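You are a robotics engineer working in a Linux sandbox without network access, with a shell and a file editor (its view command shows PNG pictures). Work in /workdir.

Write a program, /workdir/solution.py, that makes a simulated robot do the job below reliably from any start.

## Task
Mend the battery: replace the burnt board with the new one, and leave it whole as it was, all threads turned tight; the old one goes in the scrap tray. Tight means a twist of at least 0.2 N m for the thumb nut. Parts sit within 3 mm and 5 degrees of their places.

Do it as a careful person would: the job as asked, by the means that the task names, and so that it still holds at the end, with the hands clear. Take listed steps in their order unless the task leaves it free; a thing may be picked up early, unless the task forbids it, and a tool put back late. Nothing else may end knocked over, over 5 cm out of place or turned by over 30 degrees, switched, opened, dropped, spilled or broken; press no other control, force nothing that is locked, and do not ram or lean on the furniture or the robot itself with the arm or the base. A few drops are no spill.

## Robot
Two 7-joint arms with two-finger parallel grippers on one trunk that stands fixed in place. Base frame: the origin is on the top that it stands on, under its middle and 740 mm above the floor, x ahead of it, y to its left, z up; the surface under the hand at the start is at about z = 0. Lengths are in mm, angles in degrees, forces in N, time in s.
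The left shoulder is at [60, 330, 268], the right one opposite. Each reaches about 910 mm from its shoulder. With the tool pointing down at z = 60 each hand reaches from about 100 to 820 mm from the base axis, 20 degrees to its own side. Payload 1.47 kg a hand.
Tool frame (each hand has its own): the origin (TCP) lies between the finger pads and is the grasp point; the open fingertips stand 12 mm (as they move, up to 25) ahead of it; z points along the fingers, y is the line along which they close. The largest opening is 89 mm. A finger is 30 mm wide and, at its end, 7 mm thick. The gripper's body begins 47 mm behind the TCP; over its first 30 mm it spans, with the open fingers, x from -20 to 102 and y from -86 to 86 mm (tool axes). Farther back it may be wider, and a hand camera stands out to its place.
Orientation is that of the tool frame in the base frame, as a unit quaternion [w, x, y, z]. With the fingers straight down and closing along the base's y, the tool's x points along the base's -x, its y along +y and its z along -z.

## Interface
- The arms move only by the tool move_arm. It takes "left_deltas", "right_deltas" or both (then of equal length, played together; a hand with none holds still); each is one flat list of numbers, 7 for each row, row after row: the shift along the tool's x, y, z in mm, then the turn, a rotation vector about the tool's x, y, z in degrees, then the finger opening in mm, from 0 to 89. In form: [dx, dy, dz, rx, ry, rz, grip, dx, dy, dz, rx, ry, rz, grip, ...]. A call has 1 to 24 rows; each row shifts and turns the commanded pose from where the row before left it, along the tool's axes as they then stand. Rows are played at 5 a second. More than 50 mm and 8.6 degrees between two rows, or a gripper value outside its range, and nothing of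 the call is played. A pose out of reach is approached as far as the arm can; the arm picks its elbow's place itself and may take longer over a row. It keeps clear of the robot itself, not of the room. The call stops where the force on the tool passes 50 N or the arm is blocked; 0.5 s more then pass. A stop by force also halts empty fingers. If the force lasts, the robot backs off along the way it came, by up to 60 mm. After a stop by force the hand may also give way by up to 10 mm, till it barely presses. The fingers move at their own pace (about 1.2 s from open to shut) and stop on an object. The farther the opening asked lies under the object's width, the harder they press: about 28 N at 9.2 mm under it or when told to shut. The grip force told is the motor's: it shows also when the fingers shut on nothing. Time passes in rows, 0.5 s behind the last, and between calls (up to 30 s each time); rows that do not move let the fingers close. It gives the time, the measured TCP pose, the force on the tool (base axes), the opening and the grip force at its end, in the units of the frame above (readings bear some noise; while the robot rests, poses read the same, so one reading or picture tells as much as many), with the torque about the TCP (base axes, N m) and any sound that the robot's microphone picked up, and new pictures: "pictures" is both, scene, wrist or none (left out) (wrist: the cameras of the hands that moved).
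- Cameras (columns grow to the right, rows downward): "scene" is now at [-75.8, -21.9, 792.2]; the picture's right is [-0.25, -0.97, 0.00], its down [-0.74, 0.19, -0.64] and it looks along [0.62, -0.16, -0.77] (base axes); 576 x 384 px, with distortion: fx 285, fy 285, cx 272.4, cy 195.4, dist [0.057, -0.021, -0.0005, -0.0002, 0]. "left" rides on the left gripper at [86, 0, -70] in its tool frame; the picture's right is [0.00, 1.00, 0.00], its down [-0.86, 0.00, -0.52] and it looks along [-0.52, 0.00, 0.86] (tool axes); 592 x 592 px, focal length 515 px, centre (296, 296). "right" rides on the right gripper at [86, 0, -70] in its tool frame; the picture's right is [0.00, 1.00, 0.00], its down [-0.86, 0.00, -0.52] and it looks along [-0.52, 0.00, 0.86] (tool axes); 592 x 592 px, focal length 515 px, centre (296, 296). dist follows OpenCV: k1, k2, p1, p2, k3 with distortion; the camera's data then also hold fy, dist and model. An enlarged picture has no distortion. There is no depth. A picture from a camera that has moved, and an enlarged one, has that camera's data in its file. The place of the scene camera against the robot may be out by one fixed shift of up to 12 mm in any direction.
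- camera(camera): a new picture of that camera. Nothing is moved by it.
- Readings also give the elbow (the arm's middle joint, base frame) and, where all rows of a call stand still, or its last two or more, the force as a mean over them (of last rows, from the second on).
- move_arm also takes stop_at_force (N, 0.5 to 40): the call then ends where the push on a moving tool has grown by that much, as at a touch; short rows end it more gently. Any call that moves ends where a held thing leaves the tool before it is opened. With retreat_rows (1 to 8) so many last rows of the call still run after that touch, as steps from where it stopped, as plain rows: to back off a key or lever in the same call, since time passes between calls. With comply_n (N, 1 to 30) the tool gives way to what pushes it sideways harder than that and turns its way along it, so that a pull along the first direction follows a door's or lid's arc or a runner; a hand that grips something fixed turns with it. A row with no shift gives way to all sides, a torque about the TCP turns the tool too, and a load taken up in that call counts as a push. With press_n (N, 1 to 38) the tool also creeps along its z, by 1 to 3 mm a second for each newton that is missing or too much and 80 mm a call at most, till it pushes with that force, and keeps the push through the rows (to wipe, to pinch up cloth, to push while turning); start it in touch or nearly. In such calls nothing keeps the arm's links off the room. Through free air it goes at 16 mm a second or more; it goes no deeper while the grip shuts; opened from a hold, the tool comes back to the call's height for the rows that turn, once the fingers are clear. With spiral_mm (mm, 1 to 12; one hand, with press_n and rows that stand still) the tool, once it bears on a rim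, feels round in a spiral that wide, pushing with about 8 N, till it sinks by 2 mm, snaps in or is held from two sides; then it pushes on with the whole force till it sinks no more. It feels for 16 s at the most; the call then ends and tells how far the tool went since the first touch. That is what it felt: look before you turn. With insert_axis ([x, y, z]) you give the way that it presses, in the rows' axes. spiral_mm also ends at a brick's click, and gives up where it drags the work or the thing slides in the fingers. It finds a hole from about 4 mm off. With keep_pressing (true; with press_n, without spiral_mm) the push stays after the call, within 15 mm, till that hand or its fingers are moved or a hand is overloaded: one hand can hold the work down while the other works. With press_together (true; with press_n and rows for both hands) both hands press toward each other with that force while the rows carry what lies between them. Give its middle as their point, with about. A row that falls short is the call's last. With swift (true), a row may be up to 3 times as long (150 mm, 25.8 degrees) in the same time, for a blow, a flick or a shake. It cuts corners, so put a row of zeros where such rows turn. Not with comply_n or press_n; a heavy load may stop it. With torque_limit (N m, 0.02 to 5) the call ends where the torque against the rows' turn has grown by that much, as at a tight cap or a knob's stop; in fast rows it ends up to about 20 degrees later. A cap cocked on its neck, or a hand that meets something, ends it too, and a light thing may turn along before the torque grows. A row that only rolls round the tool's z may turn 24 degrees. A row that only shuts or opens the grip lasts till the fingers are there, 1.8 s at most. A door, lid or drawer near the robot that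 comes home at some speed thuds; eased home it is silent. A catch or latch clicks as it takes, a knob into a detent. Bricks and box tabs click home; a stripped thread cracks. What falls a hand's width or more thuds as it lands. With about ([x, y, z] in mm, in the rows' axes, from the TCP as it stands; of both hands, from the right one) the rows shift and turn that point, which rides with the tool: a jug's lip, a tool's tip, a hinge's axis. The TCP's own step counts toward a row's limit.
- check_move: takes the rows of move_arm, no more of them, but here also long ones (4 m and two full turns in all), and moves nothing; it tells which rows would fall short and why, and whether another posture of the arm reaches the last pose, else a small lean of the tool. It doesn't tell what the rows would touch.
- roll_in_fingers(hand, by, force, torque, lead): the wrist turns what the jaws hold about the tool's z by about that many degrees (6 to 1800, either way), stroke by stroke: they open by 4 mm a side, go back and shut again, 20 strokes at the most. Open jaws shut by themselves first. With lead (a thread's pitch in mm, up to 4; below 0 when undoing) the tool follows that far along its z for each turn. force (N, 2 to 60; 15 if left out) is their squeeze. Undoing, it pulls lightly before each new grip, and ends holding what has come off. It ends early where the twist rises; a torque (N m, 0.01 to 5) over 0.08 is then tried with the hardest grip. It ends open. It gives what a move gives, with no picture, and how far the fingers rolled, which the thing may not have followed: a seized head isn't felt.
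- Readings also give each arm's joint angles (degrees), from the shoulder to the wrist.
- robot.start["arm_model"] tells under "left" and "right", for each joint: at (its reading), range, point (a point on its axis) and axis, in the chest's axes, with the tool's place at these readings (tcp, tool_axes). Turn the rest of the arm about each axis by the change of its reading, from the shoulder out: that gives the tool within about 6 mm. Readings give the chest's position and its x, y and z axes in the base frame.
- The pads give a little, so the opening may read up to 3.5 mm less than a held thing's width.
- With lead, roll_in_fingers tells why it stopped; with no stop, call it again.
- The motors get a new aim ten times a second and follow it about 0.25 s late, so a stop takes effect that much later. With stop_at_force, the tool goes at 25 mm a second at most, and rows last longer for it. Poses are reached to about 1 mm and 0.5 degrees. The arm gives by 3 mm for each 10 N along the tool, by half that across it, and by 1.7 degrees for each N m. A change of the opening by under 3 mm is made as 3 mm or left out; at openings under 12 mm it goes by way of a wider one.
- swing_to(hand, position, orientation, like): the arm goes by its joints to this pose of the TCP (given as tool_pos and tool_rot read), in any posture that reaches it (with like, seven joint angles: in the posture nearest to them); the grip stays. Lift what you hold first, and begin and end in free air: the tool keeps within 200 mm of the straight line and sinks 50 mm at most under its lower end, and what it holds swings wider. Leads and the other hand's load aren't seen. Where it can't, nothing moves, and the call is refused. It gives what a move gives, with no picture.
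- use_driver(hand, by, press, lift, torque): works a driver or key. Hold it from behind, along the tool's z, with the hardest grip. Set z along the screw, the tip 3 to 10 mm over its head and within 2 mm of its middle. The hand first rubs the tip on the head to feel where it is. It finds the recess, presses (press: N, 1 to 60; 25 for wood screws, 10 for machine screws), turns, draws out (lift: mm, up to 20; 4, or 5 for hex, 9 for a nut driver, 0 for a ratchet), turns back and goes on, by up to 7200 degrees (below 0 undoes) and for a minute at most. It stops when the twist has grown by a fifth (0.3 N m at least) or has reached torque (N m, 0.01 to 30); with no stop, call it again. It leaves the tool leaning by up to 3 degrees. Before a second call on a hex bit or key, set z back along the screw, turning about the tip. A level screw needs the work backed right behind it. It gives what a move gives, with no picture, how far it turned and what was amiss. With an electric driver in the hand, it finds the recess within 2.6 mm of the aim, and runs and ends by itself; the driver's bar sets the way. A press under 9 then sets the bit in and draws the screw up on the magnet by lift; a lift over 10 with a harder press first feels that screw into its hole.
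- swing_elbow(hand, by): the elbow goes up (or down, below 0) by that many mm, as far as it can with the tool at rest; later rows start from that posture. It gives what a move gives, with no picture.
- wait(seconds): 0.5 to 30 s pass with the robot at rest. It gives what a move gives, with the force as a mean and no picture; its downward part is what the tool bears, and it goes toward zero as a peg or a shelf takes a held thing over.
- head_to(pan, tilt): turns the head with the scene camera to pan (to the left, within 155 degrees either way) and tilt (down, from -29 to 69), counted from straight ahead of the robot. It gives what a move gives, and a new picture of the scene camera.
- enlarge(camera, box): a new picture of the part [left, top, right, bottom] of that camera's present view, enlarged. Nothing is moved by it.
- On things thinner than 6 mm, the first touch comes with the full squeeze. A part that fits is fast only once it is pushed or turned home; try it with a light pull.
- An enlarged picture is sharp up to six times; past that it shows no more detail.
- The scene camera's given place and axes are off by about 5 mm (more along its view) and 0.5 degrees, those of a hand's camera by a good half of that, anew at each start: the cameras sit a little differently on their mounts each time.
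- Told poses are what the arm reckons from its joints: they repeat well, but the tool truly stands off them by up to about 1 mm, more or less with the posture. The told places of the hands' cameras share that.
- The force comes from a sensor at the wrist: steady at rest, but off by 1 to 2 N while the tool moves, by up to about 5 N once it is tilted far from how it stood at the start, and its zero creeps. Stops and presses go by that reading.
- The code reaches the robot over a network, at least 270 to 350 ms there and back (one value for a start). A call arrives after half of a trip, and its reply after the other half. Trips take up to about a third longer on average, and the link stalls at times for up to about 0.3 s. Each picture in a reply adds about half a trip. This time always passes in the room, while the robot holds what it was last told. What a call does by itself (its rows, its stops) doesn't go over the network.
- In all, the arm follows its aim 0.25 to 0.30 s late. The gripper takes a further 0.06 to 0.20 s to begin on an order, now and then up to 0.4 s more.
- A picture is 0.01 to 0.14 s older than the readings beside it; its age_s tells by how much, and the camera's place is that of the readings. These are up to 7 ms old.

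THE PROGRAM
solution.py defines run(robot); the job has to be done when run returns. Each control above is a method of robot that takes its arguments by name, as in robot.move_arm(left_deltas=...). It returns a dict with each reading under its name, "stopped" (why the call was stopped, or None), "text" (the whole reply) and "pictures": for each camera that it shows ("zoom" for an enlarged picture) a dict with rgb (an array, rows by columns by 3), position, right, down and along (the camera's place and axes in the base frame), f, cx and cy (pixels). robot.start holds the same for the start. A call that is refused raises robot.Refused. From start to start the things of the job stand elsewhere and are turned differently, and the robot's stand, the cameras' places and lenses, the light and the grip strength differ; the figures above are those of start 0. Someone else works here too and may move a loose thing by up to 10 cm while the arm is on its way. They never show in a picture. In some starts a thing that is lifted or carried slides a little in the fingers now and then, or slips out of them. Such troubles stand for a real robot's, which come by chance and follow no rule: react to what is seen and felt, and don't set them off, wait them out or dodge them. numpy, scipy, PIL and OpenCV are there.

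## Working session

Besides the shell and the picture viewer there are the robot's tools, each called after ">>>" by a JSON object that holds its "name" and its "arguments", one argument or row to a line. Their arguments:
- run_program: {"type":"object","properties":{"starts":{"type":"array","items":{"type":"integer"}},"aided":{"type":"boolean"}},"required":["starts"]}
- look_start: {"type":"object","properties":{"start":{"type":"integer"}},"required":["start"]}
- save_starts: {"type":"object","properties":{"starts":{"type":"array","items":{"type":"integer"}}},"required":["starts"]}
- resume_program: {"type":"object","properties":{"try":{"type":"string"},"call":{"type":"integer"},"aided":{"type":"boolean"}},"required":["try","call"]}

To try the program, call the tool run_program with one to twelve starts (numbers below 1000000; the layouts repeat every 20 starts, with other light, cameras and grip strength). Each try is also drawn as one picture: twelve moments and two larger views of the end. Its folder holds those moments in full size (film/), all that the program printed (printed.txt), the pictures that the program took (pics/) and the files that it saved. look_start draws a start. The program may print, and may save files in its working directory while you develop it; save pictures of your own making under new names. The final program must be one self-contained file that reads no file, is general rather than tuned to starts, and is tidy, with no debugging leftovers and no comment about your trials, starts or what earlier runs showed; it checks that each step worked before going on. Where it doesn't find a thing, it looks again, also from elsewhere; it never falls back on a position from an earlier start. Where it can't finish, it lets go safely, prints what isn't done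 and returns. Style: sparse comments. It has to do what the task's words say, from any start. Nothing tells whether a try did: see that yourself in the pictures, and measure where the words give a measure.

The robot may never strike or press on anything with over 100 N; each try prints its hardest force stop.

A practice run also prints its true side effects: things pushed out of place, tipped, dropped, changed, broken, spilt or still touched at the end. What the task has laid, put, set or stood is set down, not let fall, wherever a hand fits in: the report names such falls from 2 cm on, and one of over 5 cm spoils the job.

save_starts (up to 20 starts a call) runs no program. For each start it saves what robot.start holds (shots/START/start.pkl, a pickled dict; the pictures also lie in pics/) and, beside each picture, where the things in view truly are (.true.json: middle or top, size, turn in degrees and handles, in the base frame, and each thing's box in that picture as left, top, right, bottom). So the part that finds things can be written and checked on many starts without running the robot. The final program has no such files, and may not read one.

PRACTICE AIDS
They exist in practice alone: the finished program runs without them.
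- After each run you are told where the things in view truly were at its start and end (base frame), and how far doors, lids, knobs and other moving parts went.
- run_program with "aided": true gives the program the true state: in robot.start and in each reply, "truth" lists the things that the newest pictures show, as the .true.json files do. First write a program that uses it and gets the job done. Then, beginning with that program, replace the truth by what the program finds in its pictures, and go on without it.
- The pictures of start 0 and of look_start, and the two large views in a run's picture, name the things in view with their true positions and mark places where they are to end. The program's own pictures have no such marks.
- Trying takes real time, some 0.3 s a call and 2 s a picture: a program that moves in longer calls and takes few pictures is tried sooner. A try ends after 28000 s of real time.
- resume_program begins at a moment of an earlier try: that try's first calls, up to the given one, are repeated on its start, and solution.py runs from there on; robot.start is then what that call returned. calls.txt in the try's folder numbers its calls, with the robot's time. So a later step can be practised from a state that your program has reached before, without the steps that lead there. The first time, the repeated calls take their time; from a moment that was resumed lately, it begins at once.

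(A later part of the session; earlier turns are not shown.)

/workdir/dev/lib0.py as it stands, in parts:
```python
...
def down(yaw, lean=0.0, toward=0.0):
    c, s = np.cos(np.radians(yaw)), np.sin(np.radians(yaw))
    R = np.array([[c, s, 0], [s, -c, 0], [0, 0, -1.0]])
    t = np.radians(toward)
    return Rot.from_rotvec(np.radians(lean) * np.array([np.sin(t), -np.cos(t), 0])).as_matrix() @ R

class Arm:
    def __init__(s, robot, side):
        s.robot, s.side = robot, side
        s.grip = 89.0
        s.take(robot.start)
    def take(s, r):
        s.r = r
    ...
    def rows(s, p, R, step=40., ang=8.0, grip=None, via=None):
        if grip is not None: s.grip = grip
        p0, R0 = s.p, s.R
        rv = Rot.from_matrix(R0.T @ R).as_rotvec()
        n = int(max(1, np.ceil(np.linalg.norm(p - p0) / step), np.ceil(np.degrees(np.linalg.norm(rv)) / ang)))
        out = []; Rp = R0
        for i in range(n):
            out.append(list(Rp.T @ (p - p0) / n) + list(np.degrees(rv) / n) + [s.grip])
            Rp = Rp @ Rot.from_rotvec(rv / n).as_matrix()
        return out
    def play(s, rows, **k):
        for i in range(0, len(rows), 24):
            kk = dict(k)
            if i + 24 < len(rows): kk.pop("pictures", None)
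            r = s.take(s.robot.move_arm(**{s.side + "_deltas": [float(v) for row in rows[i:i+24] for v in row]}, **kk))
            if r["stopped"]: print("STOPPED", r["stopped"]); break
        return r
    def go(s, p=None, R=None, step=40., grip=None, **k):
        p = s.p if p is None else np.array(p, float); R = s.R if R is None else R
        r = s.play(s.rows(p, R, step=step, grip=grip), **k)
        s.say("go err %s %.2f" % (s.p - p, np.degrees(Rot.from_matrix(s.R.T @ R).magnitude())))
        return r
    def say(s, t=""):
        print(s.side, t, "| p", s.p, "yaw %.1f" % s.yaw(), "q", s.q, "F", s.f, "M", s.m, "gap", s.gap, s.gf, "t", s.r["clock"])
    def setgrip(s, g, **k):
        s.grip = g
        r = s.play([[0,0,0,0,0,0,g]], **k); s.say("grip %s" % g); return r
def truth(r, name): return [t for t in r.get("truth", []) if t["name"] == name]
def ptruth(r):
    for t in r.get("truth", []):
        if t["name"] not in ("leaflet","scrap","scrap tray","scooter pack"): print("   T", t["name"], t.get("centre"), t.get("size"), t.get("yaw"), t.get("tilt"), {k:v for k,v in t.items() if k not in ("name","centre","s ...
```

```bash
cd /workdir; cat > dev/mont.py <<'EOF'
import sys
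from PIL import Image, ImageDraw
out, cols, w = sys.argv[1], int(sys.argv[2]), int(sys.argv[3]); fs = sys.argv[4:]
ims=[Image.open(f).convert('RGB') for f in fs]
ims=[im.resize((w,int(im.height*w/im.width)),Image.LANCZOS) for im in ims]
h=max(i.height for i in ims)
W=Image.new('RGB',(w*cols,h*((len(ims)+cols-1)//cols)))
for j,(im,f) in enumerate(zip(ims,fs)):
    ImageDraw.Draw(im).text((3,3),'/'.join(f.split('/')[-3::2]),fill=(255,0,255))
    W.paste(im,((j%cols)*w,(j//cols)*h))
W.save(out)
EOF
cut -c1-600 runs/004_start3/printed.txt | head -40; ls runs/004_start3/pics/*.png; python3 dev/mont.py tmp/a.png 3 500 $(ls runs/004_start3/pics/*.png | grep -v 000_ | grep -v left)
```

```text
left go err [-0.4  0.6  0.3] 0.11 | p [339.6 330.6 380.3] yaw 180.0 q [  37.7  -42.   -22.7  123.7  -15.    95.7 -161.2] F [-0.1 -0.2  0. ] M [ 0.03 -0.02  0.  ] gap 88.9 0.1 t 2.3
right go err [-0.9  0.2 -0.1] 0.26 | p [ 299.1 -199.8  349.9] yaw -180.0 q [  65.6  -45.1  -22.8  130.5  -16.1   92.1 -131.5] F [ 0.4 -0.3  0. ] M [0.05 0.06 0.01] gap 88.9 0.1 t 4.4
right go err [0.1 0.3 0.6] 0.23 | p [ 260.1 -139.7  300.6] yaw 90.0 q [ 43.5 -40.2   0.  139.4   0.   81.1 -46.5] F [-0.4 -0.1  0. ] M [ 0.02 -0.06  0.01] gap 88.9 0.2 t 7.7
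right go err [ 1.2  0.4 -1. ] 0.43 | p [ 261.2 -139.6  299. ] yaw -0.1 q [ 20.6 -42.3  16.  139.4  11.1  82.1  31.2] F [-0.3 -0.2  0.1] M [ 0.04 -0.04  0.  ] gap 88.9 0.1 t 10.9
clock: 10.9
left_tool_pos: [339.8, 330.0, 380.3]
left_tool_rot: [0.0, 0.0, 1.0, 0.0]
left_force: [-0.1, -0.3, 0.1]
left_moment: [0.04, -0.02, -0.02]
left_finger_gap: 88.9
left_grip_force: 0.1
left_joint angles: [37.7, -41.9, -22.7, 123.7, -15.0, 95.7, -161.1]
left_elbow: [-54.0, 444.1, 518.0]
right_tool_pos: [261.2, -139.6, 299.0]
right_tool_rot: [-0.002, 1.0, -0.001, -0.003]
right_force: [-0.3, -0.2, 0.1]
right_moment: [0.04, -0.04, 0.0]
right_finger_gap: 88.9
right_grip_force: 0.1
right_joint angles: [20.6, -42.3, 16.0, 139.4, 11.1, 82.1, 31.2]
right_elbow: [-95.0, -373.0, 518.9]
right joints allow a turn about the tool's z of: [180.0, -300.0]
chest position: [-0.1, 0.0, 267.8]
chest axes: [[1.0, 0.0, 0.0], [0.0, 1.0, 0.0], [0.0, 0.0, 1.0]]
head pan, tilt: [-3.7, 66.0]
right go err [-0.4 -0.3  0.1] 0.24 | p [ 259.6 -140.3  300.1] yaw -90.1 q [ -4.1 -50.7  31.7 138.4  23.8  87.8 106.5] F [ 0.1 -0.4  0.3] M [0.07 0.02 0.  ] gap 88.9 0.0 t 14.5
right go err [-0.1 -0.1  0.2] 0.30 | p [ 259.9 -140.1  160.2] yaw -89.8 q [ -1.6 -47.2  43.4 157.8  33.6  64.7 105.1] F [-0.3 -0.4  0.5] M [ 0.06 -0.03  0.  ] gap 88.9 0.0 t 16.3
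right go err [0.  0.6 0. ] 0.24 | p [ 260.  -139.4  160. ] yaw -89.9 q [ -1.4 -47.2  43.2 157.9  34.   64.5 104.9] F [ 0.1 -0.6  0. ] M [0.09 0.02 0.  ] gap 39.6 0.0 t 18.1
{'stopped': None, 'text': 'right hand would fall short: row 2 (row 2: the arm is stretched; short by 129.0 mm and 0.0 degrees; no clear posture reaches the last pose from here)', 'right hand would fall short': 'row 2 (row 2: the arm is stretched; short by 129.0 mm and 0.0 degrees; no clear posture reaches the last pose from here)', 'truth': [{'name': 'new board', 'centre': [197.0, 228.0, 8.0], 'size': [96.0, 52.0, 16.0], 'yaw': 42.0, 'tilt': 0, 'foot_top_z': [0.0, 16.0]}, {'name': 'service hatch', 'centre': [260.0, -70.0, 79.0], 'size': [170.0, 76.0, 21.0], 'yaw': -90.0, 'tilt': 0, 'foot_top_z
{'stopped': None, 'text': 'every row is in reach', 'every row is in reach': '', 'truth': [{'name': 'new board', 'centre': [197.0, 228.0, 8.0], 'size': [96.0, 52.0, 16.0], 'yaw': 42.0, 'tilt': 0, 'foot_top_z': [0.0, 16.0]}, {'name': 'service hatch', 'centre': [260.0, -70.0, 79.0], 'size': [170.0, 76.0, 21.0], 'yaw': -90.0, 'tilt': 0, 'foot_top_z': [68.0, 89.0]}, {'name': 'thumb nut', 'centre': [260.0, 0.0, 79.0], 'size': [26.0, 26.0, 15.0], 'yaw': -90.0, 'tilt': 0, 'foot_top_z': [72.0, 87.0]}, {'name': 'thumb nut', 'centre': [260.0, -140.0, 79.0], 'size': [26.0, 26.0, 15.0], 'yaw': -90.0, 'tilt
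right go err [ 0.2 -0.2  0.2] 0.18 | p [ 260.2 -140.2  110.2] yaw -89.9 q [ -2.1 -40.5  49.6 162.5  38.3  53.2 104.3] F [ 0.  -0.5 -0.1] M [0.07 0.01 0.  ] gap 39.6 0.0 t 20.6
STOPPED stopped in row 2 (right hand): the force on the tool changed by as much as was asked; the commanded pose now lies on the row's line, as far along as the tool got
right go err [ 0.2 -0.4 26.1] 0.14 | p [ 260.2 -140.4   96.1] yaw -89.9 q [ -2.7 -37.8  51.7 163.4  39.3  49.4 104.2] F [-0.2 -1.2  1.7] M [0.01 0.04 0.01] gap 39.6 0.4 t 22.6
clock: 22.6
left_tool_pos: [339.8, 330.0, 380.3]
left_tool_rot: [0.0, 0.0, 1.0, 0.0]
left_force: [-0.2, -0.1, 0.1]
left_moment: [0.02, -0.04, -0.01]
left_finger_gap: 88.9
left_grip_force: 0.1
runs/004_start3/pics/000_left.png
runs/004_start3/pics/000_right.png
runs/004_start3/pics/000_scene.png
runs/004_start3/pics/005_right.png
runs/004_start3/pics/005_scene.png
runs/004_start3/pics/006_right.png
runs/004_start3/pics/007_right.png
runs/004_start3/pics/009_right.png
runs/004_start3/pics/010_zoom.png
runs/004_start3/pics/013_right.png
runs/004_start3/pics/014_right.png
runs/004_start3/pics/014_scene.png
```

View /workdir/tmp/a.png

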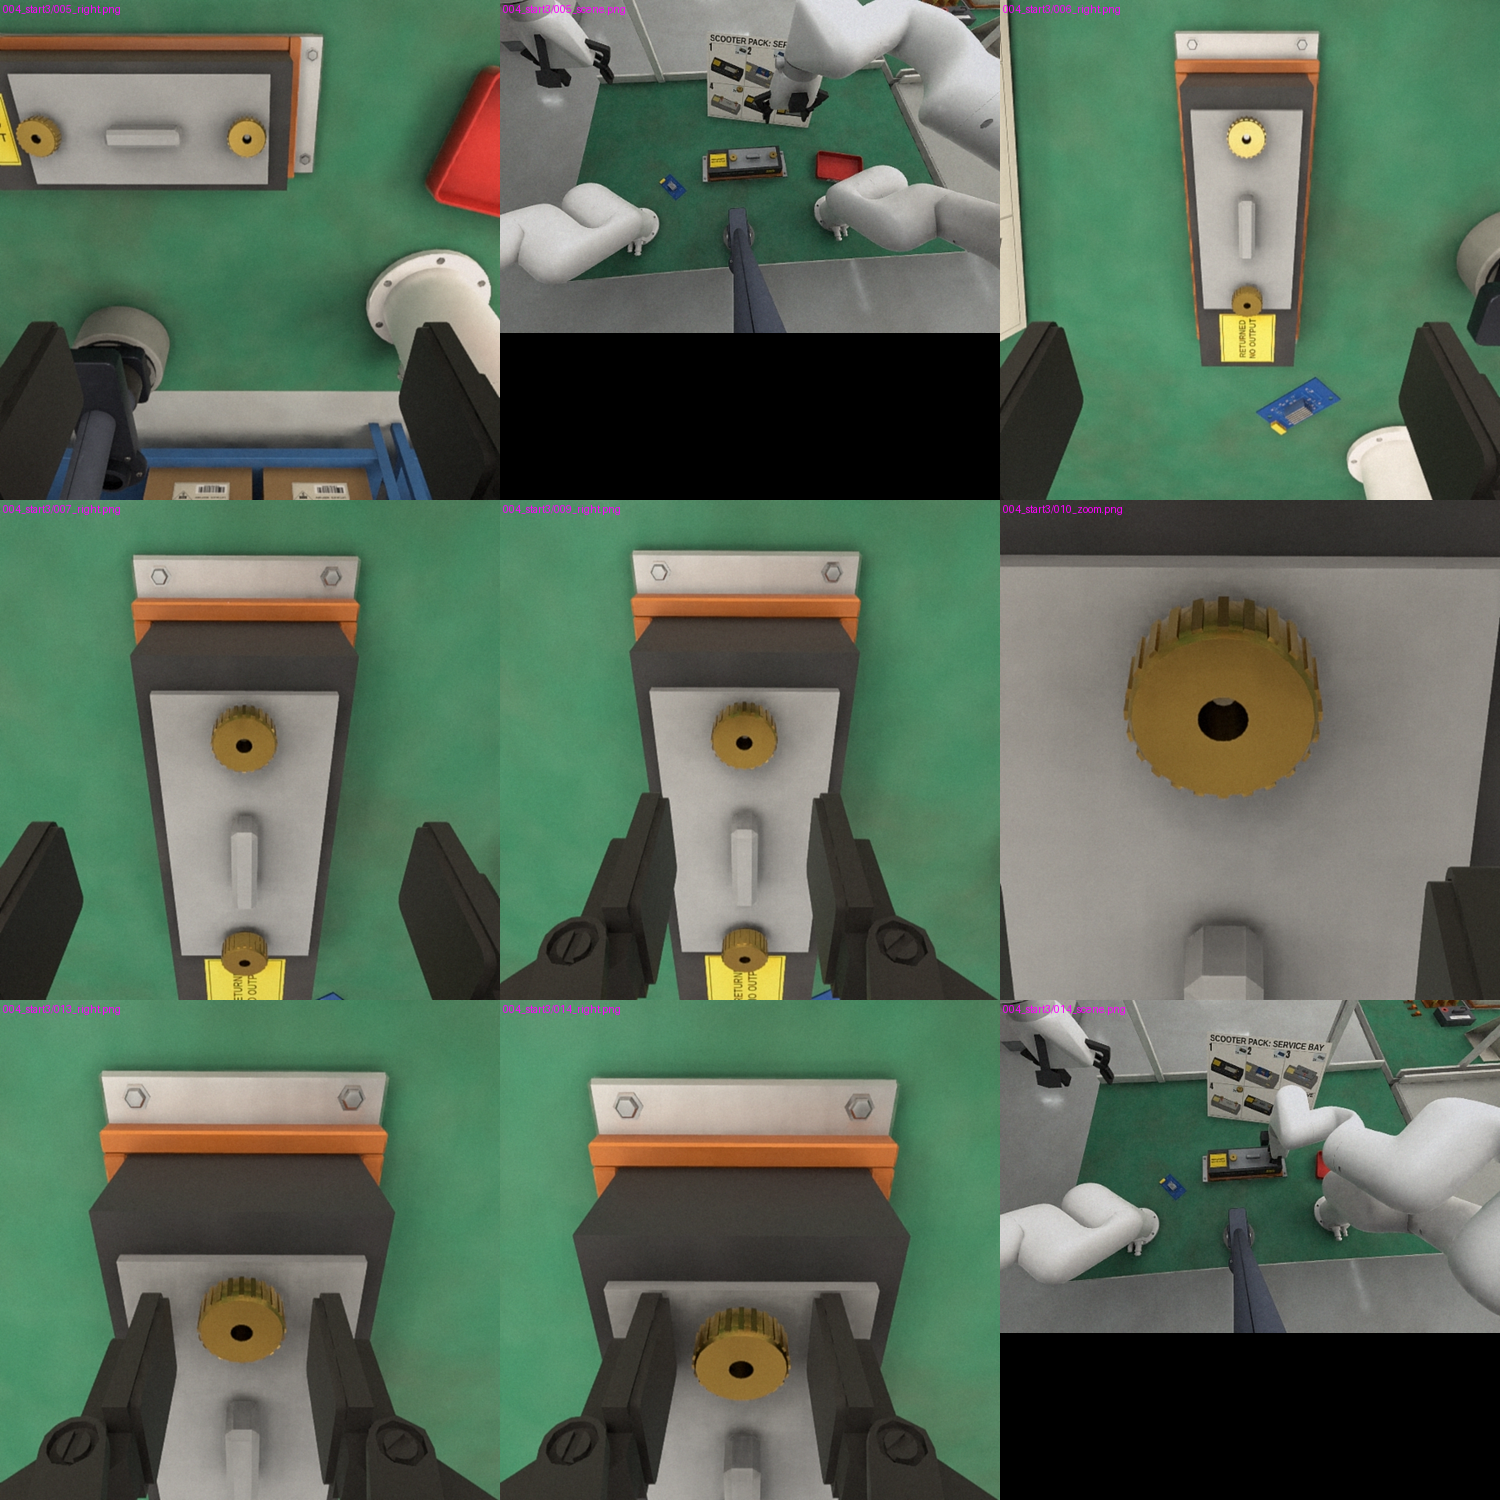

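View /workdir/runs/004_start3/film.png

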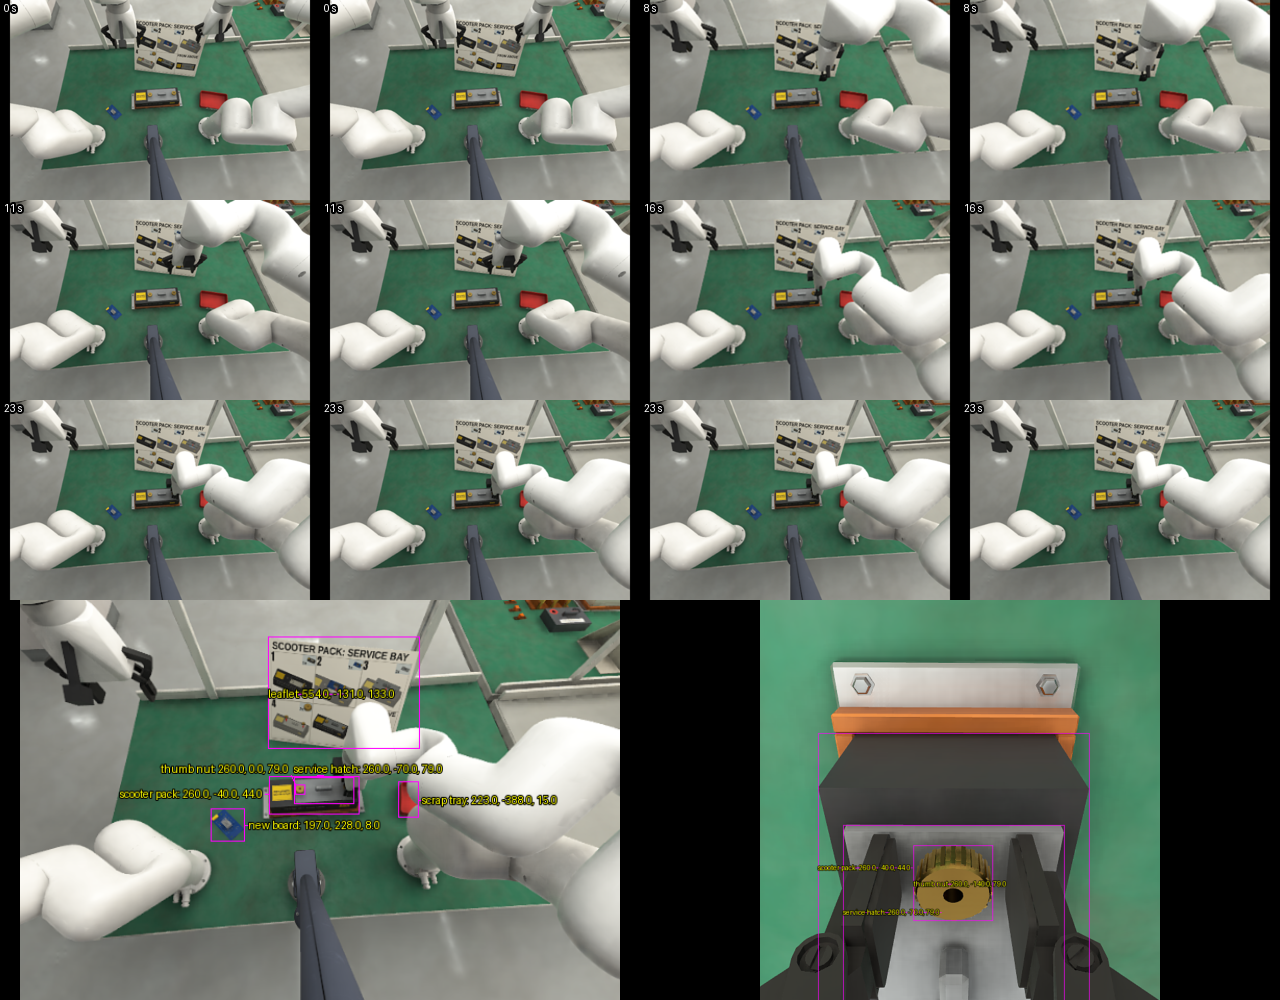

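```bash
cd /workdir; cat >> dev/lib0.py <<'EOF'
def brief(r):
    return " / ".join(l for l in r["text"].split("\n") if not l.startswith(("left_", "right_", "chest", "head pan", "clock")))
def roll(A, **k):
    r = A.take(A.robot.roll_in_fingers(hand=A.side, **k)); A.say("roll %s" % k); print("    ", brief(r)); return r
def snap(A):
    r = A.robot.camera(camera=A.side); ptruth(r); return r
EOF
cat > dev/p2.py <<'EOF'

def run(robot):
    L, R = Arm(robot, "left"), Arm(robot, "right")
    L.go([340, 330, 380], down(180))
    R.go([300, -200, 350], down(180))
    R.go([260, -140, 300], down(90))
    R.go([260, -140, 160], down(45), grip=40)
    R.go([260, -140, 110], down(45))
    R.go([260, -140, 98.5], down(45), step=5)
    print(brief(R.r))
    roll(R, by=-90, lead=-1, torque=0.8, force=30)
    snap(R)
    roll(R, by=-360, lead=-1, force=15)
    snap(R)
    roll(R, by=-720, lead=-1, force=15)
    snap(R)
    roll(R, by=-1800, lead=-1, force=15)
    snap(R)
EOF
cat dev/lib0.py dev/p2.py > solution.py
```

```text
(no output)
```

>>> {"name": "run_program", "arguments": {
  "starts": [3],
  "aided": true
}}

```text
start 3: the program ran to its end; ended at 192 s after 14 calls; force stops 0; side effects: none; picture: runs/005_start3/film.png
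truly, at the start (base frame, mm): new board middle [197.0, 228.0, 8.0], turned 42.0 degrees; service hatch middle [260.0, -70.0, 79.0], turned -90.0 degrees; thumb nut middle [260.0, 0.0, 79.0], turned -90.0 degrees; thumb nut middle [260.0, -140.0, 79.0], turned -90.0 degrees; scrap top [223.0, -388.0, 4.0], turned -104.0 degrees; leaflet middle [554.0, -131.0, 133.0], turned -102.0 degrees; scooter pack middle [260.0, -40.0, 44.0], turned -90.0 degrees; scrap tray middle [223.0, -388.0, 15.0], turned -104.0 degrees
truly, at the end (base frame, mm): new board middle [197.0, 228.0, 8.0], turned 42.0 degrees; service hatch middle [260.0, -70.0, 79.0], turned -90.0 degrees; thumb nut middle [260.0, 0.0, 79.0], turned -90.0 degrees; thumb nut middle [259.0, -140.0, 85.0], turned 110.0 degrees; scrap top [223.0, -388.0, 4.0], turned -104.0 degrees; scooter pack middle [260.0, -40.0, 44.0], turned -90.0 degrees; scrap tray middle [223.0, -388.0, 15.0], turned -104.0 degrees; leaflet middle [554.0, -131.0, 133.0], turned -102.0 degrees
1 t 12.4
right joints allow a turn about the tool's z of: [220.0, -220.0]
right roll {'by': -90, 'lead': -1, 'torque': 0.8, 'force': 30} | p [ 259.6 -139.7   99.5] yaw 135.2 q [ 49.7 -26.6  -6.9 165.4  -4.7  41.2 -88.2] F [ 0.2 -0.4  0.1] M [0.05 0.02 0.  ] gap 38.5 0.0 t 20.6
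     fingers rolled: -90.0 / strokes: 2
   T new board [197.0, 228.0, 8.0] [96.0, 52.0, 16.0] 42.0 0 {'foot_top_z': [0.0, 16.0]}
   T service hatch [260.0, -70.0, 79.0] [170.0, 76.0, 21.0] -90.0 0 {'foot_top_z': [68.0, 89.0]}
   T thumb nut [260.0, 0.0, 79.0] [26.0, 26.0, 15.0] -90.0 0 {'foot_top_z': [72.0, 87.0]}
   T thumb nut [260.0, -140.0, 80.0] [26.0, 26.0, 15.0] -1.0 0 {'foot_top_z': [72.0, 87.0]}
right roll {'by': -360, 'lead': -1, 'force': 15} | p [ 259.7 -139.7  100.7] yaw 134.8 q [ 61.7 -27.9 -20.7 164.9 -13.5  42.5 -81.5] F [ 0.2 -0.3  0.1] M [0.04 0.03 0.  ] gap 38.5 0.1 t 57.9
     fingers rolled: -360.0 / strokes: 4
   T new board [197.0, 228.0, 8.0] [96.0, 52.0, 16.0] 42.0 0 {'foot_top_z': [0.0, 16.0]}
   T service hatch [260.0, -70.0, 79.0] [170.0, 76.0, 21.0] -90.0 0 {'foot_top_z': [68.0, 89.0]}
   T thumb nut [260.0, 0.0, 79.0] [26.0, 26.0, 15.0] -90.0 0 {'foot_top_z': [72.0, 87.0]}
   T thumb nut [260.0, -140.0, 81.0] [26.0, 26.0, 15.0] -1.0 0 {'foot_top_z': [73.0, 88.0]}
right roll {'by': -720, 'lead': -1, 'force': 15} | p [ 260.1 -140.1  101.9] yaw 135.2 q [ 62.6 -27.7 -22.  164.1 -13.2  43.6 -82.5] F [-0.2 -0.7  0.4] M [ 0.1  -0.03  0.  ] gap 38.5 0.0 t 122.0
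     fingers rolled: -720.0 / strokes: 6
   T new board [197.0, 228.0, 8.0] [96.0, 52.0, 16.0] 42.0 0 {'foot_top_z': [0.0, 16.0]}
   T service hatch [260.0, -70.0, 79.0] [170.0, 76.0, 21.0] -90.0 0 {'foot_top_z': [68.0, 89.0]}
   T thumb nut [260.0, 0.0, 79.0] [26.0, 26.0, 15.0] -90.0 0 {'foot_top_z': [72.0, 87.0]}
   T thumb nut [260.0, -140.0, 83.0] [26.0, 26.0, 15.0] 0.0 0 {'foot_top_z': [75.0, 90.0]}
right roll {'by': -1800, 'lead': -1, 'force': 15} | p [ 259.9 -140.2  103.7] yaw -114.7 q [  88.1  -37.5  -49.4  162.4  -35.5   51.  -175.2] F [-0.3 -0.5  0. ] M [ 0.08 -0.05  0.  ] gap 38.5 0.0 t 190.9
     fingers rolled: -830.0 / strokes: 6
   T new board [197.0, 228.0, 8.0] [96.0, 52.0, 16.0] 42.0 0 {'foot_top_z': [0.0, 16.0]}
   T service hatch [260.0, -70.0, 79.0] [170.0, 76.0, 21.0] -90.0 0 {'foot_top_z': [68.0, 89.0]}
   T thumb nut [260.0, 0.0, 79.0] [26.0, 26.0, 15.0] -90.0 0 {'foot_top_z': [72.0, 87.0]}
   T thumb nut [259.0, -140.0, 85.0] [26.0, 26.0, 15.0] 110.0 0 {'foot_top_z': [78.0, 93.0]}
```

```bash
cd /workdir; cat runs/005_start3/calls.txt; head -8 runs/005_start3/printed.txt;  python3 dev/mont.py tmp/a.png 4 400 $(ls runs/005_start3/pics/*.png | grep -v 000_ | grep -v left)
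```

```text
1 2.3 s move_arm
2 4.4 s move_arm
3 7.7 s move_arm
4 9.7 s move_arm
5 11.0 s move_arm
6 12.4 s move_arm
7 20.6 s roll_in_fingers
8 20.9 s camera
9 57.9 s roll_in_fingers
10 58.2 s camera
11 122.0 s roll_in_fingers
12 122.4 s camera
13 190.9 s roll_in_fingers
14 191.3 s camera
left go err [-0.4  0.6  0.3] 0.11 | p [339.6 330.6 380.3] yaw 180.0 q [  37.7  -42.   -22.7  123.7  -15.    95.7 -161.2] F [-0.1 -0.2  0. ] M [ 0.03 -0.02  0.  ] gap 88.9 0.1 t 2.3
right go err [-0.9  0.2 -0.1] 0.26 | p [ 299.1 -199.8  349.9] yaw -180.0 q [  65.6  -45.1  -22.8  130.5  -16.1   92.1 -131.5] F [ 0.4 -0.3  0. ] M [0.05 0.06 0.01] gap 88.9 0.1 t 4.4
right go err [0.1 0.3 0.6] 0.23 | p [ 260.1 -139.7  300.6] yaw 90.0 q [ 43.5 -40.2   0.  139.4   0.   81.1 -46.5] F [-0.4 -0.1  0. ] M [ 0.02 -0.06  0.01] gap 88.9 0.2 t 7.7
right go err [ 0.6  0.9 -0.6] 0.14 | p [ 260.6 -139.1  159.4] yaw 44.9 q [ 34.1 -35.4   9.4 159.7   6.7  55.4  -7. ] F [ 0.2 -0.1  0.1] M [0.01 0.01 0.01] gap 39.6 0.1 t 9.7
right go err [-1.  -0.7  0. ] 0.12 | p [ 259.  -140.7  110. ] yaw 45.0 q [ 34.1 -29.   10.5 164.7   7.4  44.1  -7.1] F [ 0.  -0.4  0.1] M [0.06 0.01 0.  ] gap 39.2 0.0 t 11.0
right go err [ 0.8 -0.1  0.7] 0.12 | p [ 260.8 -140.1   99.2] yaw 45.0 q [ 34.  -26.7  10.7 165.3   7.4  41.1  -7.2] F [ 0.  -0.7  0. ] M [0.1  0.01 0.  ] gap 39.2 0.1 t 12.4
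right joints allow a turn about the tool's z of: [220.0, -220.0]
right roll {'by': -90, 'lead': -1, 'torque': 0.8, 'force': 30} | p [ 259.6 -139.7   99.5] yaw 135.2 q [ 49.7 -26.6  -6.9 165.4  -4.7  41.2 -88.2] F [ 0.2 -0.4  0.1] M [0.05 0.02 0.  ] gap 38.5 0.0 t 20.6
```

View /workdir/tmp/a.png

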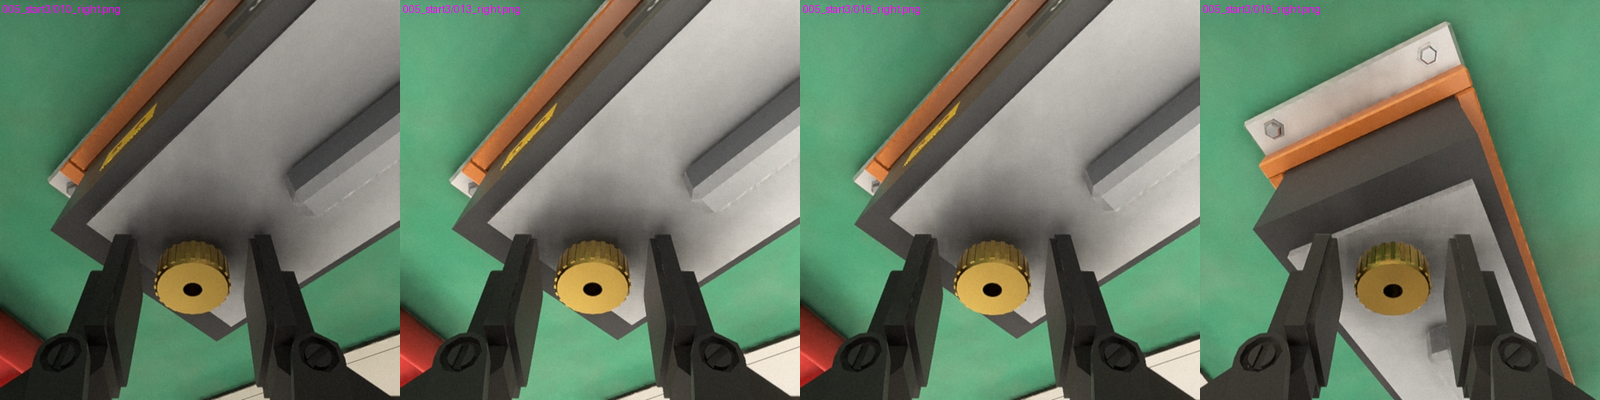

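```bash
cd /workdir; python3 - <<'EOF'
s=open('dev/lib0.py').read()
s=s.replace("""        s.take(robot.start)
""","""        s.take(robot.start); s.sync(); s.grip = s.gap
    def sync(s): s.cp, s.cR = s.p.copy(), s.R.copy()
""")
s=s.replace("p0, R0 = s.p, s.R","p0, R0 = s.cp, s.cR")
s=s.replace("""            if r["stopped"]: print("STOPPED", r["stopped"]); break
""","""            for row in rows[i:i+24]:
                s.cp = s.cp + s.cR @ np.array(row[:3], float); s.cR = s.cR @ Rot.from_rotvec(np.radians(row[3:6])).as_matrix()
            b = brief(r)
            if b and not b.startswith(s.side + " joints allow") or " / " in b: print("   >>", b)
            if r["stopped"] or "press_n" in k: s.sync(); break
""")
s=s.replace("p = s.p if p is None else np.array(p, float); R = s.R if R is None else R","p = s.cp if p is None else np.array(p, float); R = s.cR if R is None else R")
s=s.replace("""r = A.take(A.robot.roll_in_fingers(hand=A.side, **k));""","""r = A.take(A.robot.roll_in_fingers(hand=A.side, **k)); A.sync(); A.grip = A.gap;""")
s+='''
def spin(A, deg, step=20, **k):
    n = int(np.ceil(abs(deg) / step))
    r = A.play([[0,0,0,0,0,deg/n,A.grip]] * n, **k); A.say("spin %s" % deg); return r
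def up(A, dz, **k): return A.go(A.cp + [0,0,dz], **k)
def hold(A, n=2, **k):
    r = A.play([[0,0,0,0,0,0,A.grip]] * n, **k); A.say("hold"); return r
def nuts(r):
    print("      nuts", [(t["centre"], t["yaw"], t["tilt"]) for t in truth(r, "thumb nut")])
'''
open('dev/lib0.py','w').write(s)
EOF
cat > dev/p3.py <<'EOF'

def unscrew(R, xy, y0):
    R.go([*xy, 160], down(y0), grip=38)
    R.go([*xy, 110]); R.go([*xy, 98.5], step=5)
    for i in range(16):
        R.setgrip(15)
        spin(R, -180)
        up(R, 0.5)
        hold(R); f0 = R.f[2]
        up(R, 2.5); hold(R); f1 = R.f[2]
        print("   stroke", i, "pull", f0, f1); nuts(R.r)
        if f1 - f0 > -2 and f1 > -2:
            snap(R)
            up(R, 30); snap(R)
            return
        up(R, -2.5)
        R.setgrip(36)
        spin(R, 180)

def run(robot):
    L, R = Arm(robot, "left"), Arm(robot, "right")
    L.go([340, 330, 380], down(180))
    R.go([300, -200, 350], down(180))
    R.go([260, -140, 300], down(90))
    R.go([260, -140, 200], down(0))
    unscrew(R, [260, -140], -45)
    R.go([150, -170, 130], down(45)); R.go([150, -170, 40]); R.go([150,-170,15], stop_at_force=3); snap(R)
    R.setgrip(40); up(R, 110); snap(R)
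    unscrew(R, [260, 0], -45)
    R.go([150, -100, 130], down(45)); R.go([150, -100, 40]); R.go([150,-100,15], stop_at_force=3); snap(R)
    R.setgrip(40); up(R, 130); snap(R)
    R.go([260, -70, 160], down(90), grip=30); snap(R)
EOF
cat dev/lib0.py dev/p3.py > solution.py
```

```text
(no output)
```

>>> {"name": "run_program", "arguments": {
  "starts": [3],
  "aided": true
}}

```text
start 3: the program ran to its end; ended at 413 s after 260 calls; force stops 0; side effects: none; picture: runs/006_start3/film.png
truly, at the start (base frame, mm): new board middle [197.0, 228.0, 8.0], turned 42.0 degrees; service hatch middle [260.0, -70.0, 79.0], turned -90.0 degrees; thumb nut middle [260.0, 0.0, 79.0], turned -90.0 degrees; thumb nut middle [260.0, -140.0, 79.0], turned -90.0 degrees; scrap top [223.0, -388.0, 4.0], turned -104.0 degrees; leaflet middle [554.0, -131.0, 133.0], turned -102.0 degrees; scooter pack middle [260.0, -40.0, 44.0], turned -90.0 degrees; scrap tray middle [223.0, -388.0, 15.0], turned -104.0 degrees
truly, at the end (base frame, mm): new board middle [197.0, 228.0, 8.0], turned 42.0 degrees; service hatch middle [260.0, -70.0, 79.0], turned -90.0 degrees; thumb nut middle [150.0, -100.0, 8.0], turned 0.0 degrees; thumb nut middle [149.0, -170.0, 8.0], turned 0.0 degrees; scrap top [223.0, -388.0, 4.0], turned -104.0 degrees; scooter pack middle [260.0, -40.0, 44.0], turned -90.0 degrees; leaflet middle [554.0, -131.0, 133.0], turned -102.0 degrees; scrap tray middle [223.0, -388.0, 15.0], turned -104.0 degrees
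6.0, 15.0] 90.0 0 {'foot_top_z': [111.0, 126.0]}
   T thumb nut [149.0, -170.0, 8.0] [26.0, 26.0, 15.0] 0.0 0 {'foot_top_z': [0.0, 15.0]}
right go err [-0.1  0.2  0.7] 0.27 | p [149.9 -99.8 130.7] yaw 45.1 q [122.6 -63.  -54.2 163.8 -49.3  73.1  63.9] F [ 0.2 -1.  -0.1] M [0.14 0.02 0.  ] gap 25.2 25.3 t 403.4
right go err [ 0.2 -0.6  0.8] 0.29 | p [ 150.2 -100.6   40.8] yaw 45.2 q [128.3 -49.7 -76.1 168.1 -67.3  53.5  68.8] F [ 0.2 -0.7 -0.5] M [0.09 0.02 0.01] gap 25.2 25.0 t 404.9
   >> right joints allow a turn about the tool's z of: [170.0, -250.0] / stopped in row 1 (right hand): the force on the tool changed by as much as was asked; the commanded pose now lies on the row's line, as far along as the tool got
right go err [ 0.6  0.1 11.8] 0.29 | p [150.6 -99.9  26.8] yaw 45.2 q [131.3 -46.4 -80.8 167.8 -70.4  49.5  70.3] F [ 0.  -0.3 -0.1] M [ 0.04 -0.02  0.01] gap 25.2 24.6 t 406.6
   T new board [197.0, 228.0, 8.0] [96.0, 52.0, 16.0] 42.0 0 {'foot_top_z': [0.0, 16.0]}
   T service hatch [260.0, -70.0, 79.0] [170.0, 76.0, 21.0] -90.0 0 {'foot_top_z': [68.0, 89.0]}
   T thumb nut [151.0, -100.0, 8.0] [26.0, 26.0, 15.0] 0.0 0 {'foot_top_z': [1.0, 16.0]}
   T thumb nut [149.0, -170.0, 8.0] [26.0, 26.0, 15.0] 0.0 0 {'foot_top_z': [0.0, 15.0]}
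right grip 40 | p [150.6 -99.9  27. ] yaw 45.2 q [131.2 -46.4 -80.8 167.8 -70.3  49.5  70.2] F [ 0.1 -0.4  0.3] M [ 0.06 -0.01  0.01] gap 40.3 0.0 t 408.6
right go err [-0.9  0.   0.2] 0.19 | p [149.7 -99.9 157. ] yaw 45.3 q [122.3 -64.4 -49.3 161.3 -44.8  77.   62.7] F [-0.4 -0.1  0. ] M [ 0.03 -0.07  0.  ] gap 40.3 0.1 t 410.2
   T new board [197.0, 228.0, 8.0] [96.0, 52.0, 16.0] 42.0 0 {'foot_top_z': [0.0, 16.0]}
   T service hatch [260.0, -70.0, 79.0] [170.0, 76.0, 21.0] -90.0 0 {'foot_top_z': [68.0, 89.0]}
   T thumb nut [150.0, -100.0, 8.0] [26.0, 26.0, 15.0] 0.0 0 {'foot_top_z': [0.0, 15.0]}
   T thumb nut [149.0, -170.0, 8.0] [26.0, 26.0, 15.0] 0.0 0 {'foot_top_z': [0.0, 15.0]}
right go err [-0.3 -0.1  0.4] 0.26 | p [259.7 -70.1 160.4] yaw 90.0 q [131.4 -67.2 -65.6 145.4 -57.4  84.3  10. ] F [-0.2 -0.2  0.4] M [ 0.03 -0.05  0.  ] gap 30.2 0.2 t 412.8
   T new board [197.0, 228.0, 8.0] [96.0, 52.0, 16.0] 42.0 0 {'foot_top_z': [0.0, 16.0]}
   T service hatch [260.0, -70.0, 79.0] [170.0, 76.0, 21.0] -90.0 0 {'foot_top_z': [68.0, 89.0]}
   T thumb nut [150.0, -100.0, 8.0] [26.0, 26.0, 15.0] 0.0 0 {'foot_top_z': [0.0, 15.0]}
   T thumb nut [149.0, -170.0, 8.0] [26.0, 26.0, 15.0] 0.0 0 {'foot_top_z': [0.0, 15.0]}
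```

```bash
cd /workdir; grep -E "stroke|nuts|>>" runs/006_start3/printed.txt | cut -c1-200 | paste - - | head -32;  grep -E "spin -180" runs/006_start3/printed.txt | cut -c1-200 | sed -n '1,3p;11,14p;26,28p'; python3 dev/mont.py tmp/a.png 5 320 $(ls runs/006_start3/pics/*.png | grep -v 000_ | grep -v left)
```

```text
   stroke 0 pull 0.5 -7.5	      nuts [([260.0, 0.0, 79.0], -90.0, 0), ([259.0, -140.0, 80.0], 89.0, 0)]
   stroke 1 pull 0.2 -6.6	      nuts [([260.0, 0.0, 79.0], -90.0, 0), ([259.0, -140.0, 80.0], -91.0, 0)]
   stroke 2 pull 0.4 -7.6	      nuts [([260.0, 0.0, 79.0], -90.0, 0), ([259.0, -140.0, 81.0], 89.0, 0)]
   stroke 3 pull 1.3 -7.1	      nuts [([260.0, 0.0, 79.0], -90.0, 0), ([259.0, -140.0, 81.0], -91.0, 0)]
   stroke 4 pull 1.3 -6.8	      nuts [([260.0, 0.0, 79.0], -90.0, 0), ([260.0, -140.0, 82.0], 90.0, 0)]
   stroke 5 pull 1.4 -4.2	      nuts [([260.0, 0.0, 79.0], -90.0, 0), ([260.0, -140.0, 82.0], -90.0, 0)]
   stroke 6 pull 0.5 -7.3	      nuts [([260.0, 0.0, 79.0], -90.0, 0), ([259.0, -140.0, 83.0], 90.0, 0)]
   stroke 7 pull 0.8 -7.2	      nuts [([260.0, 0.0, 79.0], -90.0, 0), ([259.0, -140.0, 83.0], -91.0, 0)]
   stroke 8 pull 1.3 -6.8	      nuts [([260.0, 0.0, 79.0], -90.0, 0), ([259.0, -140.0, 84.0], 90.0, 0)]
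   stroke 9 pull 0.0 -7.9	      nuts [([260.0, 0.0, 79.0], -90.0, 0), ([259.0, -140.0, 84.0], -90.0, 0)]
   stroke 10 pull 0.0 -8.0	      nuts [([260.0, 0.0, 79.0], -90.0, 0), ([259.0, -140.0, 85.0], 90.0, 0)]
   stroke 11 pull 1.2 -6.4	      nuts [([260.0, 0.0, 79.0], -90.0, 0), ([259.0, -140.0, 85.0], -90.0, 0)]
   stroke 12 pull 0.2 -0.4	      nuts [([260.0, 0.0, 79.0], -90.0, 0), ([260.0, -140.0, 88.0], 90.0, 0)]
   >> right joints allow a turn about the tool's z of: [110.0, -230.0] / stopped in row 1 (right hand): the force on the tool changed by as much as was asked; the commanded pose now lies on the row's 	   stroke 0 pull 0.0 -7.3
      nuts [([260.0, 0.0, 80.0], 89.0, 0), ([149.0, -170.0, 8.0], 0.0, 0)]	   stroke 1 pull 0.1 -6.5
      nuts [([260.0, 0.0, 80.0], -91.0, 0), ([149.0, -170.0, 8.0], 0.0, 0)]	   stroke 2 pull 0.2 -6.0
      nuts [([260.0, 0.0, 81.0], 89.0, 0), ([149.0, -170.0, 8.0], 0.0, 0)]	   stroke 3 pull 0.5 -6.6
      nuts [([260.0, 0.0, 81.0], -91.0, 0), ([149.0, -170.0, 8.0], 0.0, 0)]	   stroke 4 pull 0.2 -7.3
      nuts [([260.0, 0.0, 82.0], 89.0, 0), ([149.0, -170.0, 8.0], 0.0, 0)]	   stroke 5 pull 0.1 -6.3
      nuts [([260.0, 0.0, 82.0], -90.0, 0), ([149.0, -170.0, 8.0], 0.0, 0)]	   stroke 6 pull 0.1 -7.4
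      nuts [([260.0, 0.0, 83.0], 89.0, 0), ([149.0, -170.0, 8.0], 0.0, 0)]	   stroke 7 pull 0.2 -6.9
      nuts [([260.0, 0.0, 83.0], -90.0, 0), ([149.0, -170.0, 8.0], 0.0, 0)]	   stroke 8 pull 1.6 -6.4
      nuts [([260.0, 0.0, 84.0], 90.0, 0), ([149.0, -170.0, 8.0], 0.0, 0)]	   stroke 9 pull 0.1 -6.1
      nuts [([260.0, 0.0, 84.0], -90.0, 0), ([149.0, -170.0, 8.0], 0.0, 0)]	   stroke 10 pull 0.5 -6.8
      nuts [([260.0, 0.0, 85.0], 90.0, 0), ([149.0, -170.0, 8.0], 0.0, 0)]	   stroke 11 pull -0.2 -6.7
      nuts [([260.0, 0.0, 85.0], -90.0, 0), ([149.0, -170.0, 8.0], 0.0, 0)]	   stroke 12 pull 0.1 -0.3
      nuts [([260.0, 0.0, 88.0], 90.0, 0), ([149.0, -170.0, 8.0], 0.0, 0)]	   >> right joints allow a turn about the tool's z of: [170.0, -250.0] / stopped in row 1 (right hand): the force on the tool changed by as much as was asked; the commanded pose now lies on the row's 
right spin -180 | p [ 259.9 -140.3   98.5] yaw 135.0 q [ 45.5 -26.5  -2.3 165.7  -1.4  40.6 -90.6] F [ 0.  -0.9  0.6] M [ 0.05 -0.01  0.03] gap 25.2 24.9 t 19.8
right spin -180 | p [ 259.5 -140.5   98.5] yaw 135.1 q [ 46.  -26.5  -2.7 165.7  -2.   40.8 -90. ] F [-1.6 -4.2  1.7] M [ 0.06 -0.04 -0.02] gap 25.2 25.0 t 33.9
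right spin -180 | p [ 259.4 -140.2   99.2] yaw 135.0 q [ 46.4 -26.8  -3.2 165.7  -2.3  40.9 -89.6] F [-0.9 -0.5  0.6] M [ 0.02 -0.07  0.02] gap 25.2 25.3 t 48.0
right spin -180 | p [ 259.3 -140.4  103.5] yaw 135.0 q [ 46.4 -27.3  -3.1 165.2  -2.5  42.2 -89.5] F [ 0.  -0.8  0.3] M [ 0.05  0.01 -0.01] gap 25.2 24.5 t 162.6
right spin -180 | p [ 259.2 -140.4  104.1] yaw 135.3 q [ 46.9 -27.6  -3.8 165.3  -2.5  42.2 -89.9] F [-3.  -0.5  1.5] M [ 0.1   0.01 -0.01] gap 25.2 25.0 t 176.5
right spin -180 | p [ 259.7 -140.3  104.4] yaw 135.2 q [ 46.9 -27.5  -3.7 165.1  -2.7  42.3 -89.6] F [ 0.  -0.5  0.2] M [ 0.08 -0.02  0.01] gap 25.2 25.4 t 191.1
right spin -180 | p [259.6  -0.1  99.5] yaw 135.1 q [149.2 -63.9 -82.4 138.8 -67.2  75.4 -28.2] F [-1.1 -1.6 -0.2] M [ 0.14  0.01 -0.01] gap 25.2 25.7 t 219.9
right spin -180 | p [260.2  -0.4 105.5] yaw 135.2 q [149.6 -68.5 -80.6 138.2 -68.8  79.9 -27.4] F [-0.1 -0.7  0.8] M [ 0.11 -0.06  0.01] gap 25.2 25.1 t 393.5
```

View /workdir/tmp/a.png

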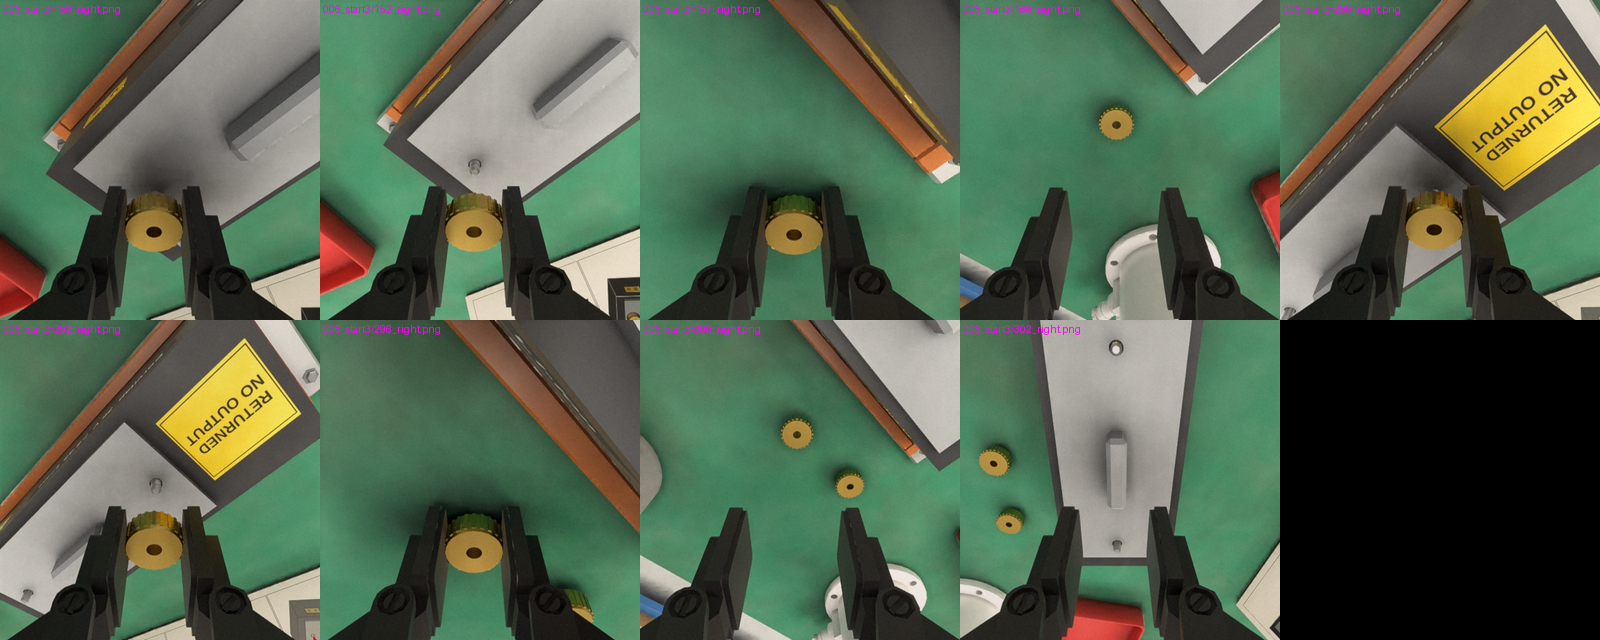

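```bash
cd /workdir; cat >> dev/lib0.py <<'EOF'
import builtins
_log = open("log.txt", "w")
def print(*a, **k): builtins.print(*a, file=_log, flush=True)
def ptruth(r):
    print("   T", [(t["name"][:9], t.get("centre"), t.get("yaw"), t.get("tilt"), t.get("foot_top_z")) for t in r.get("truth", []) if t["name"] not in ("leaflet","scrap","scrap tray","scooter pack")])
def zoom(A, box): return A.robot.enlarge(camera=A.side, box=box)
EOF
cat > dev/p4.py <<'EOF'

def run(robot):
    L, R = Arm(robot, "left"), Arm(robot, "right")
    zoom(R, [240, 10, 340, 110])
    R.go([260, -70, 115], down(90), grip=30); snap(R)
    R.go([260, -70, 99], step=8); snap(R)
    R.setgrip(0); hold(R); snap(R)
    up(R, 3); hold(R); up(R, 15, step=5); hold(R); snap(R)
    up(R, 60); snap(R)
    R.go([375, -70, 150]); snap(R)
    R.go([375, -70, 50]); R.go([375, -70, 20], stop_at_force=5); snap(R)
    R.setgrip(30); up(R, 150); snap(R)
    R.go([260, -70, 200]); snap(R)
    R.go([260, -70, 130], grip=60); snap(R)
    zoom(R, [170, 100, 420, 350]); zoom(R, [170, 250, 420, 500])
    R.go([260, -70, 130], down(0)); snap(R)
    R.go([260, -70, 130], down(-90)); snap(R)
EOF
cat dev/lib0.py dev/p4.py > solution.py
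```

```text
(no output)
```

>>> {"name": "resume_program", "arguments": {
  "try": "006_start3",
  "call": 260,
  "aided": true
}}

```text
start 3: the program ran to its end; ended at 450 s after 33 calls; force stops 0; side effects: none; picture: runs/007_start3/film.png
truly, at the start (base frame, mm): new board middle [197.0, 228.0, 8.0], turned 42.0 degrees; service hatch middle [260.0, -70.0, 79.0], turned -90.0 degrees; thumb nut middle [260.0, 0.0, 79.0], turned -90.0 degrees; thumb nut middle [260.0, -140.0, 79.0], turned -90.0 degrees; scrap top [223.0, -388.0, 4.0], turned -104.0 degrees; leaflet middle [554.0, -131.0, 133.0], turned -102.0 degrees; scooter pack middle [260.0, -40.0, 44.0], turned -90.0 degrees; scrap tray middle [223.0, -388.0, 15.0], turned -104.0 degrees
truly, at the end (base frame, mm): new board middle [197.0, 228.0, 8.0], turned 42.0 degrees; service hatch middle [375.0, -70.0, 11.0], turned -90.0 degrees; thumb nut middle [150.0, -100.0, 8.0], turned 0.0 degrees; thumb nut middle [149.0, -170.0, 8.0], turned 0.0 degrees; burnt board middle [260.0, -70.0, 58.0], turned -90.0 degrees; scrap top [223.0, -388.0, 4.0], turned -104.0 degrees; scooter pack middle [260.0, -40.0, 44.0], turned -90.0 degrees; leaflet middle [554.0, -131.0, 133.0], turned -102.0 degrees; scrap tray middle [223.0, -388.0, 15.0], turned -104.0 degrees
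```

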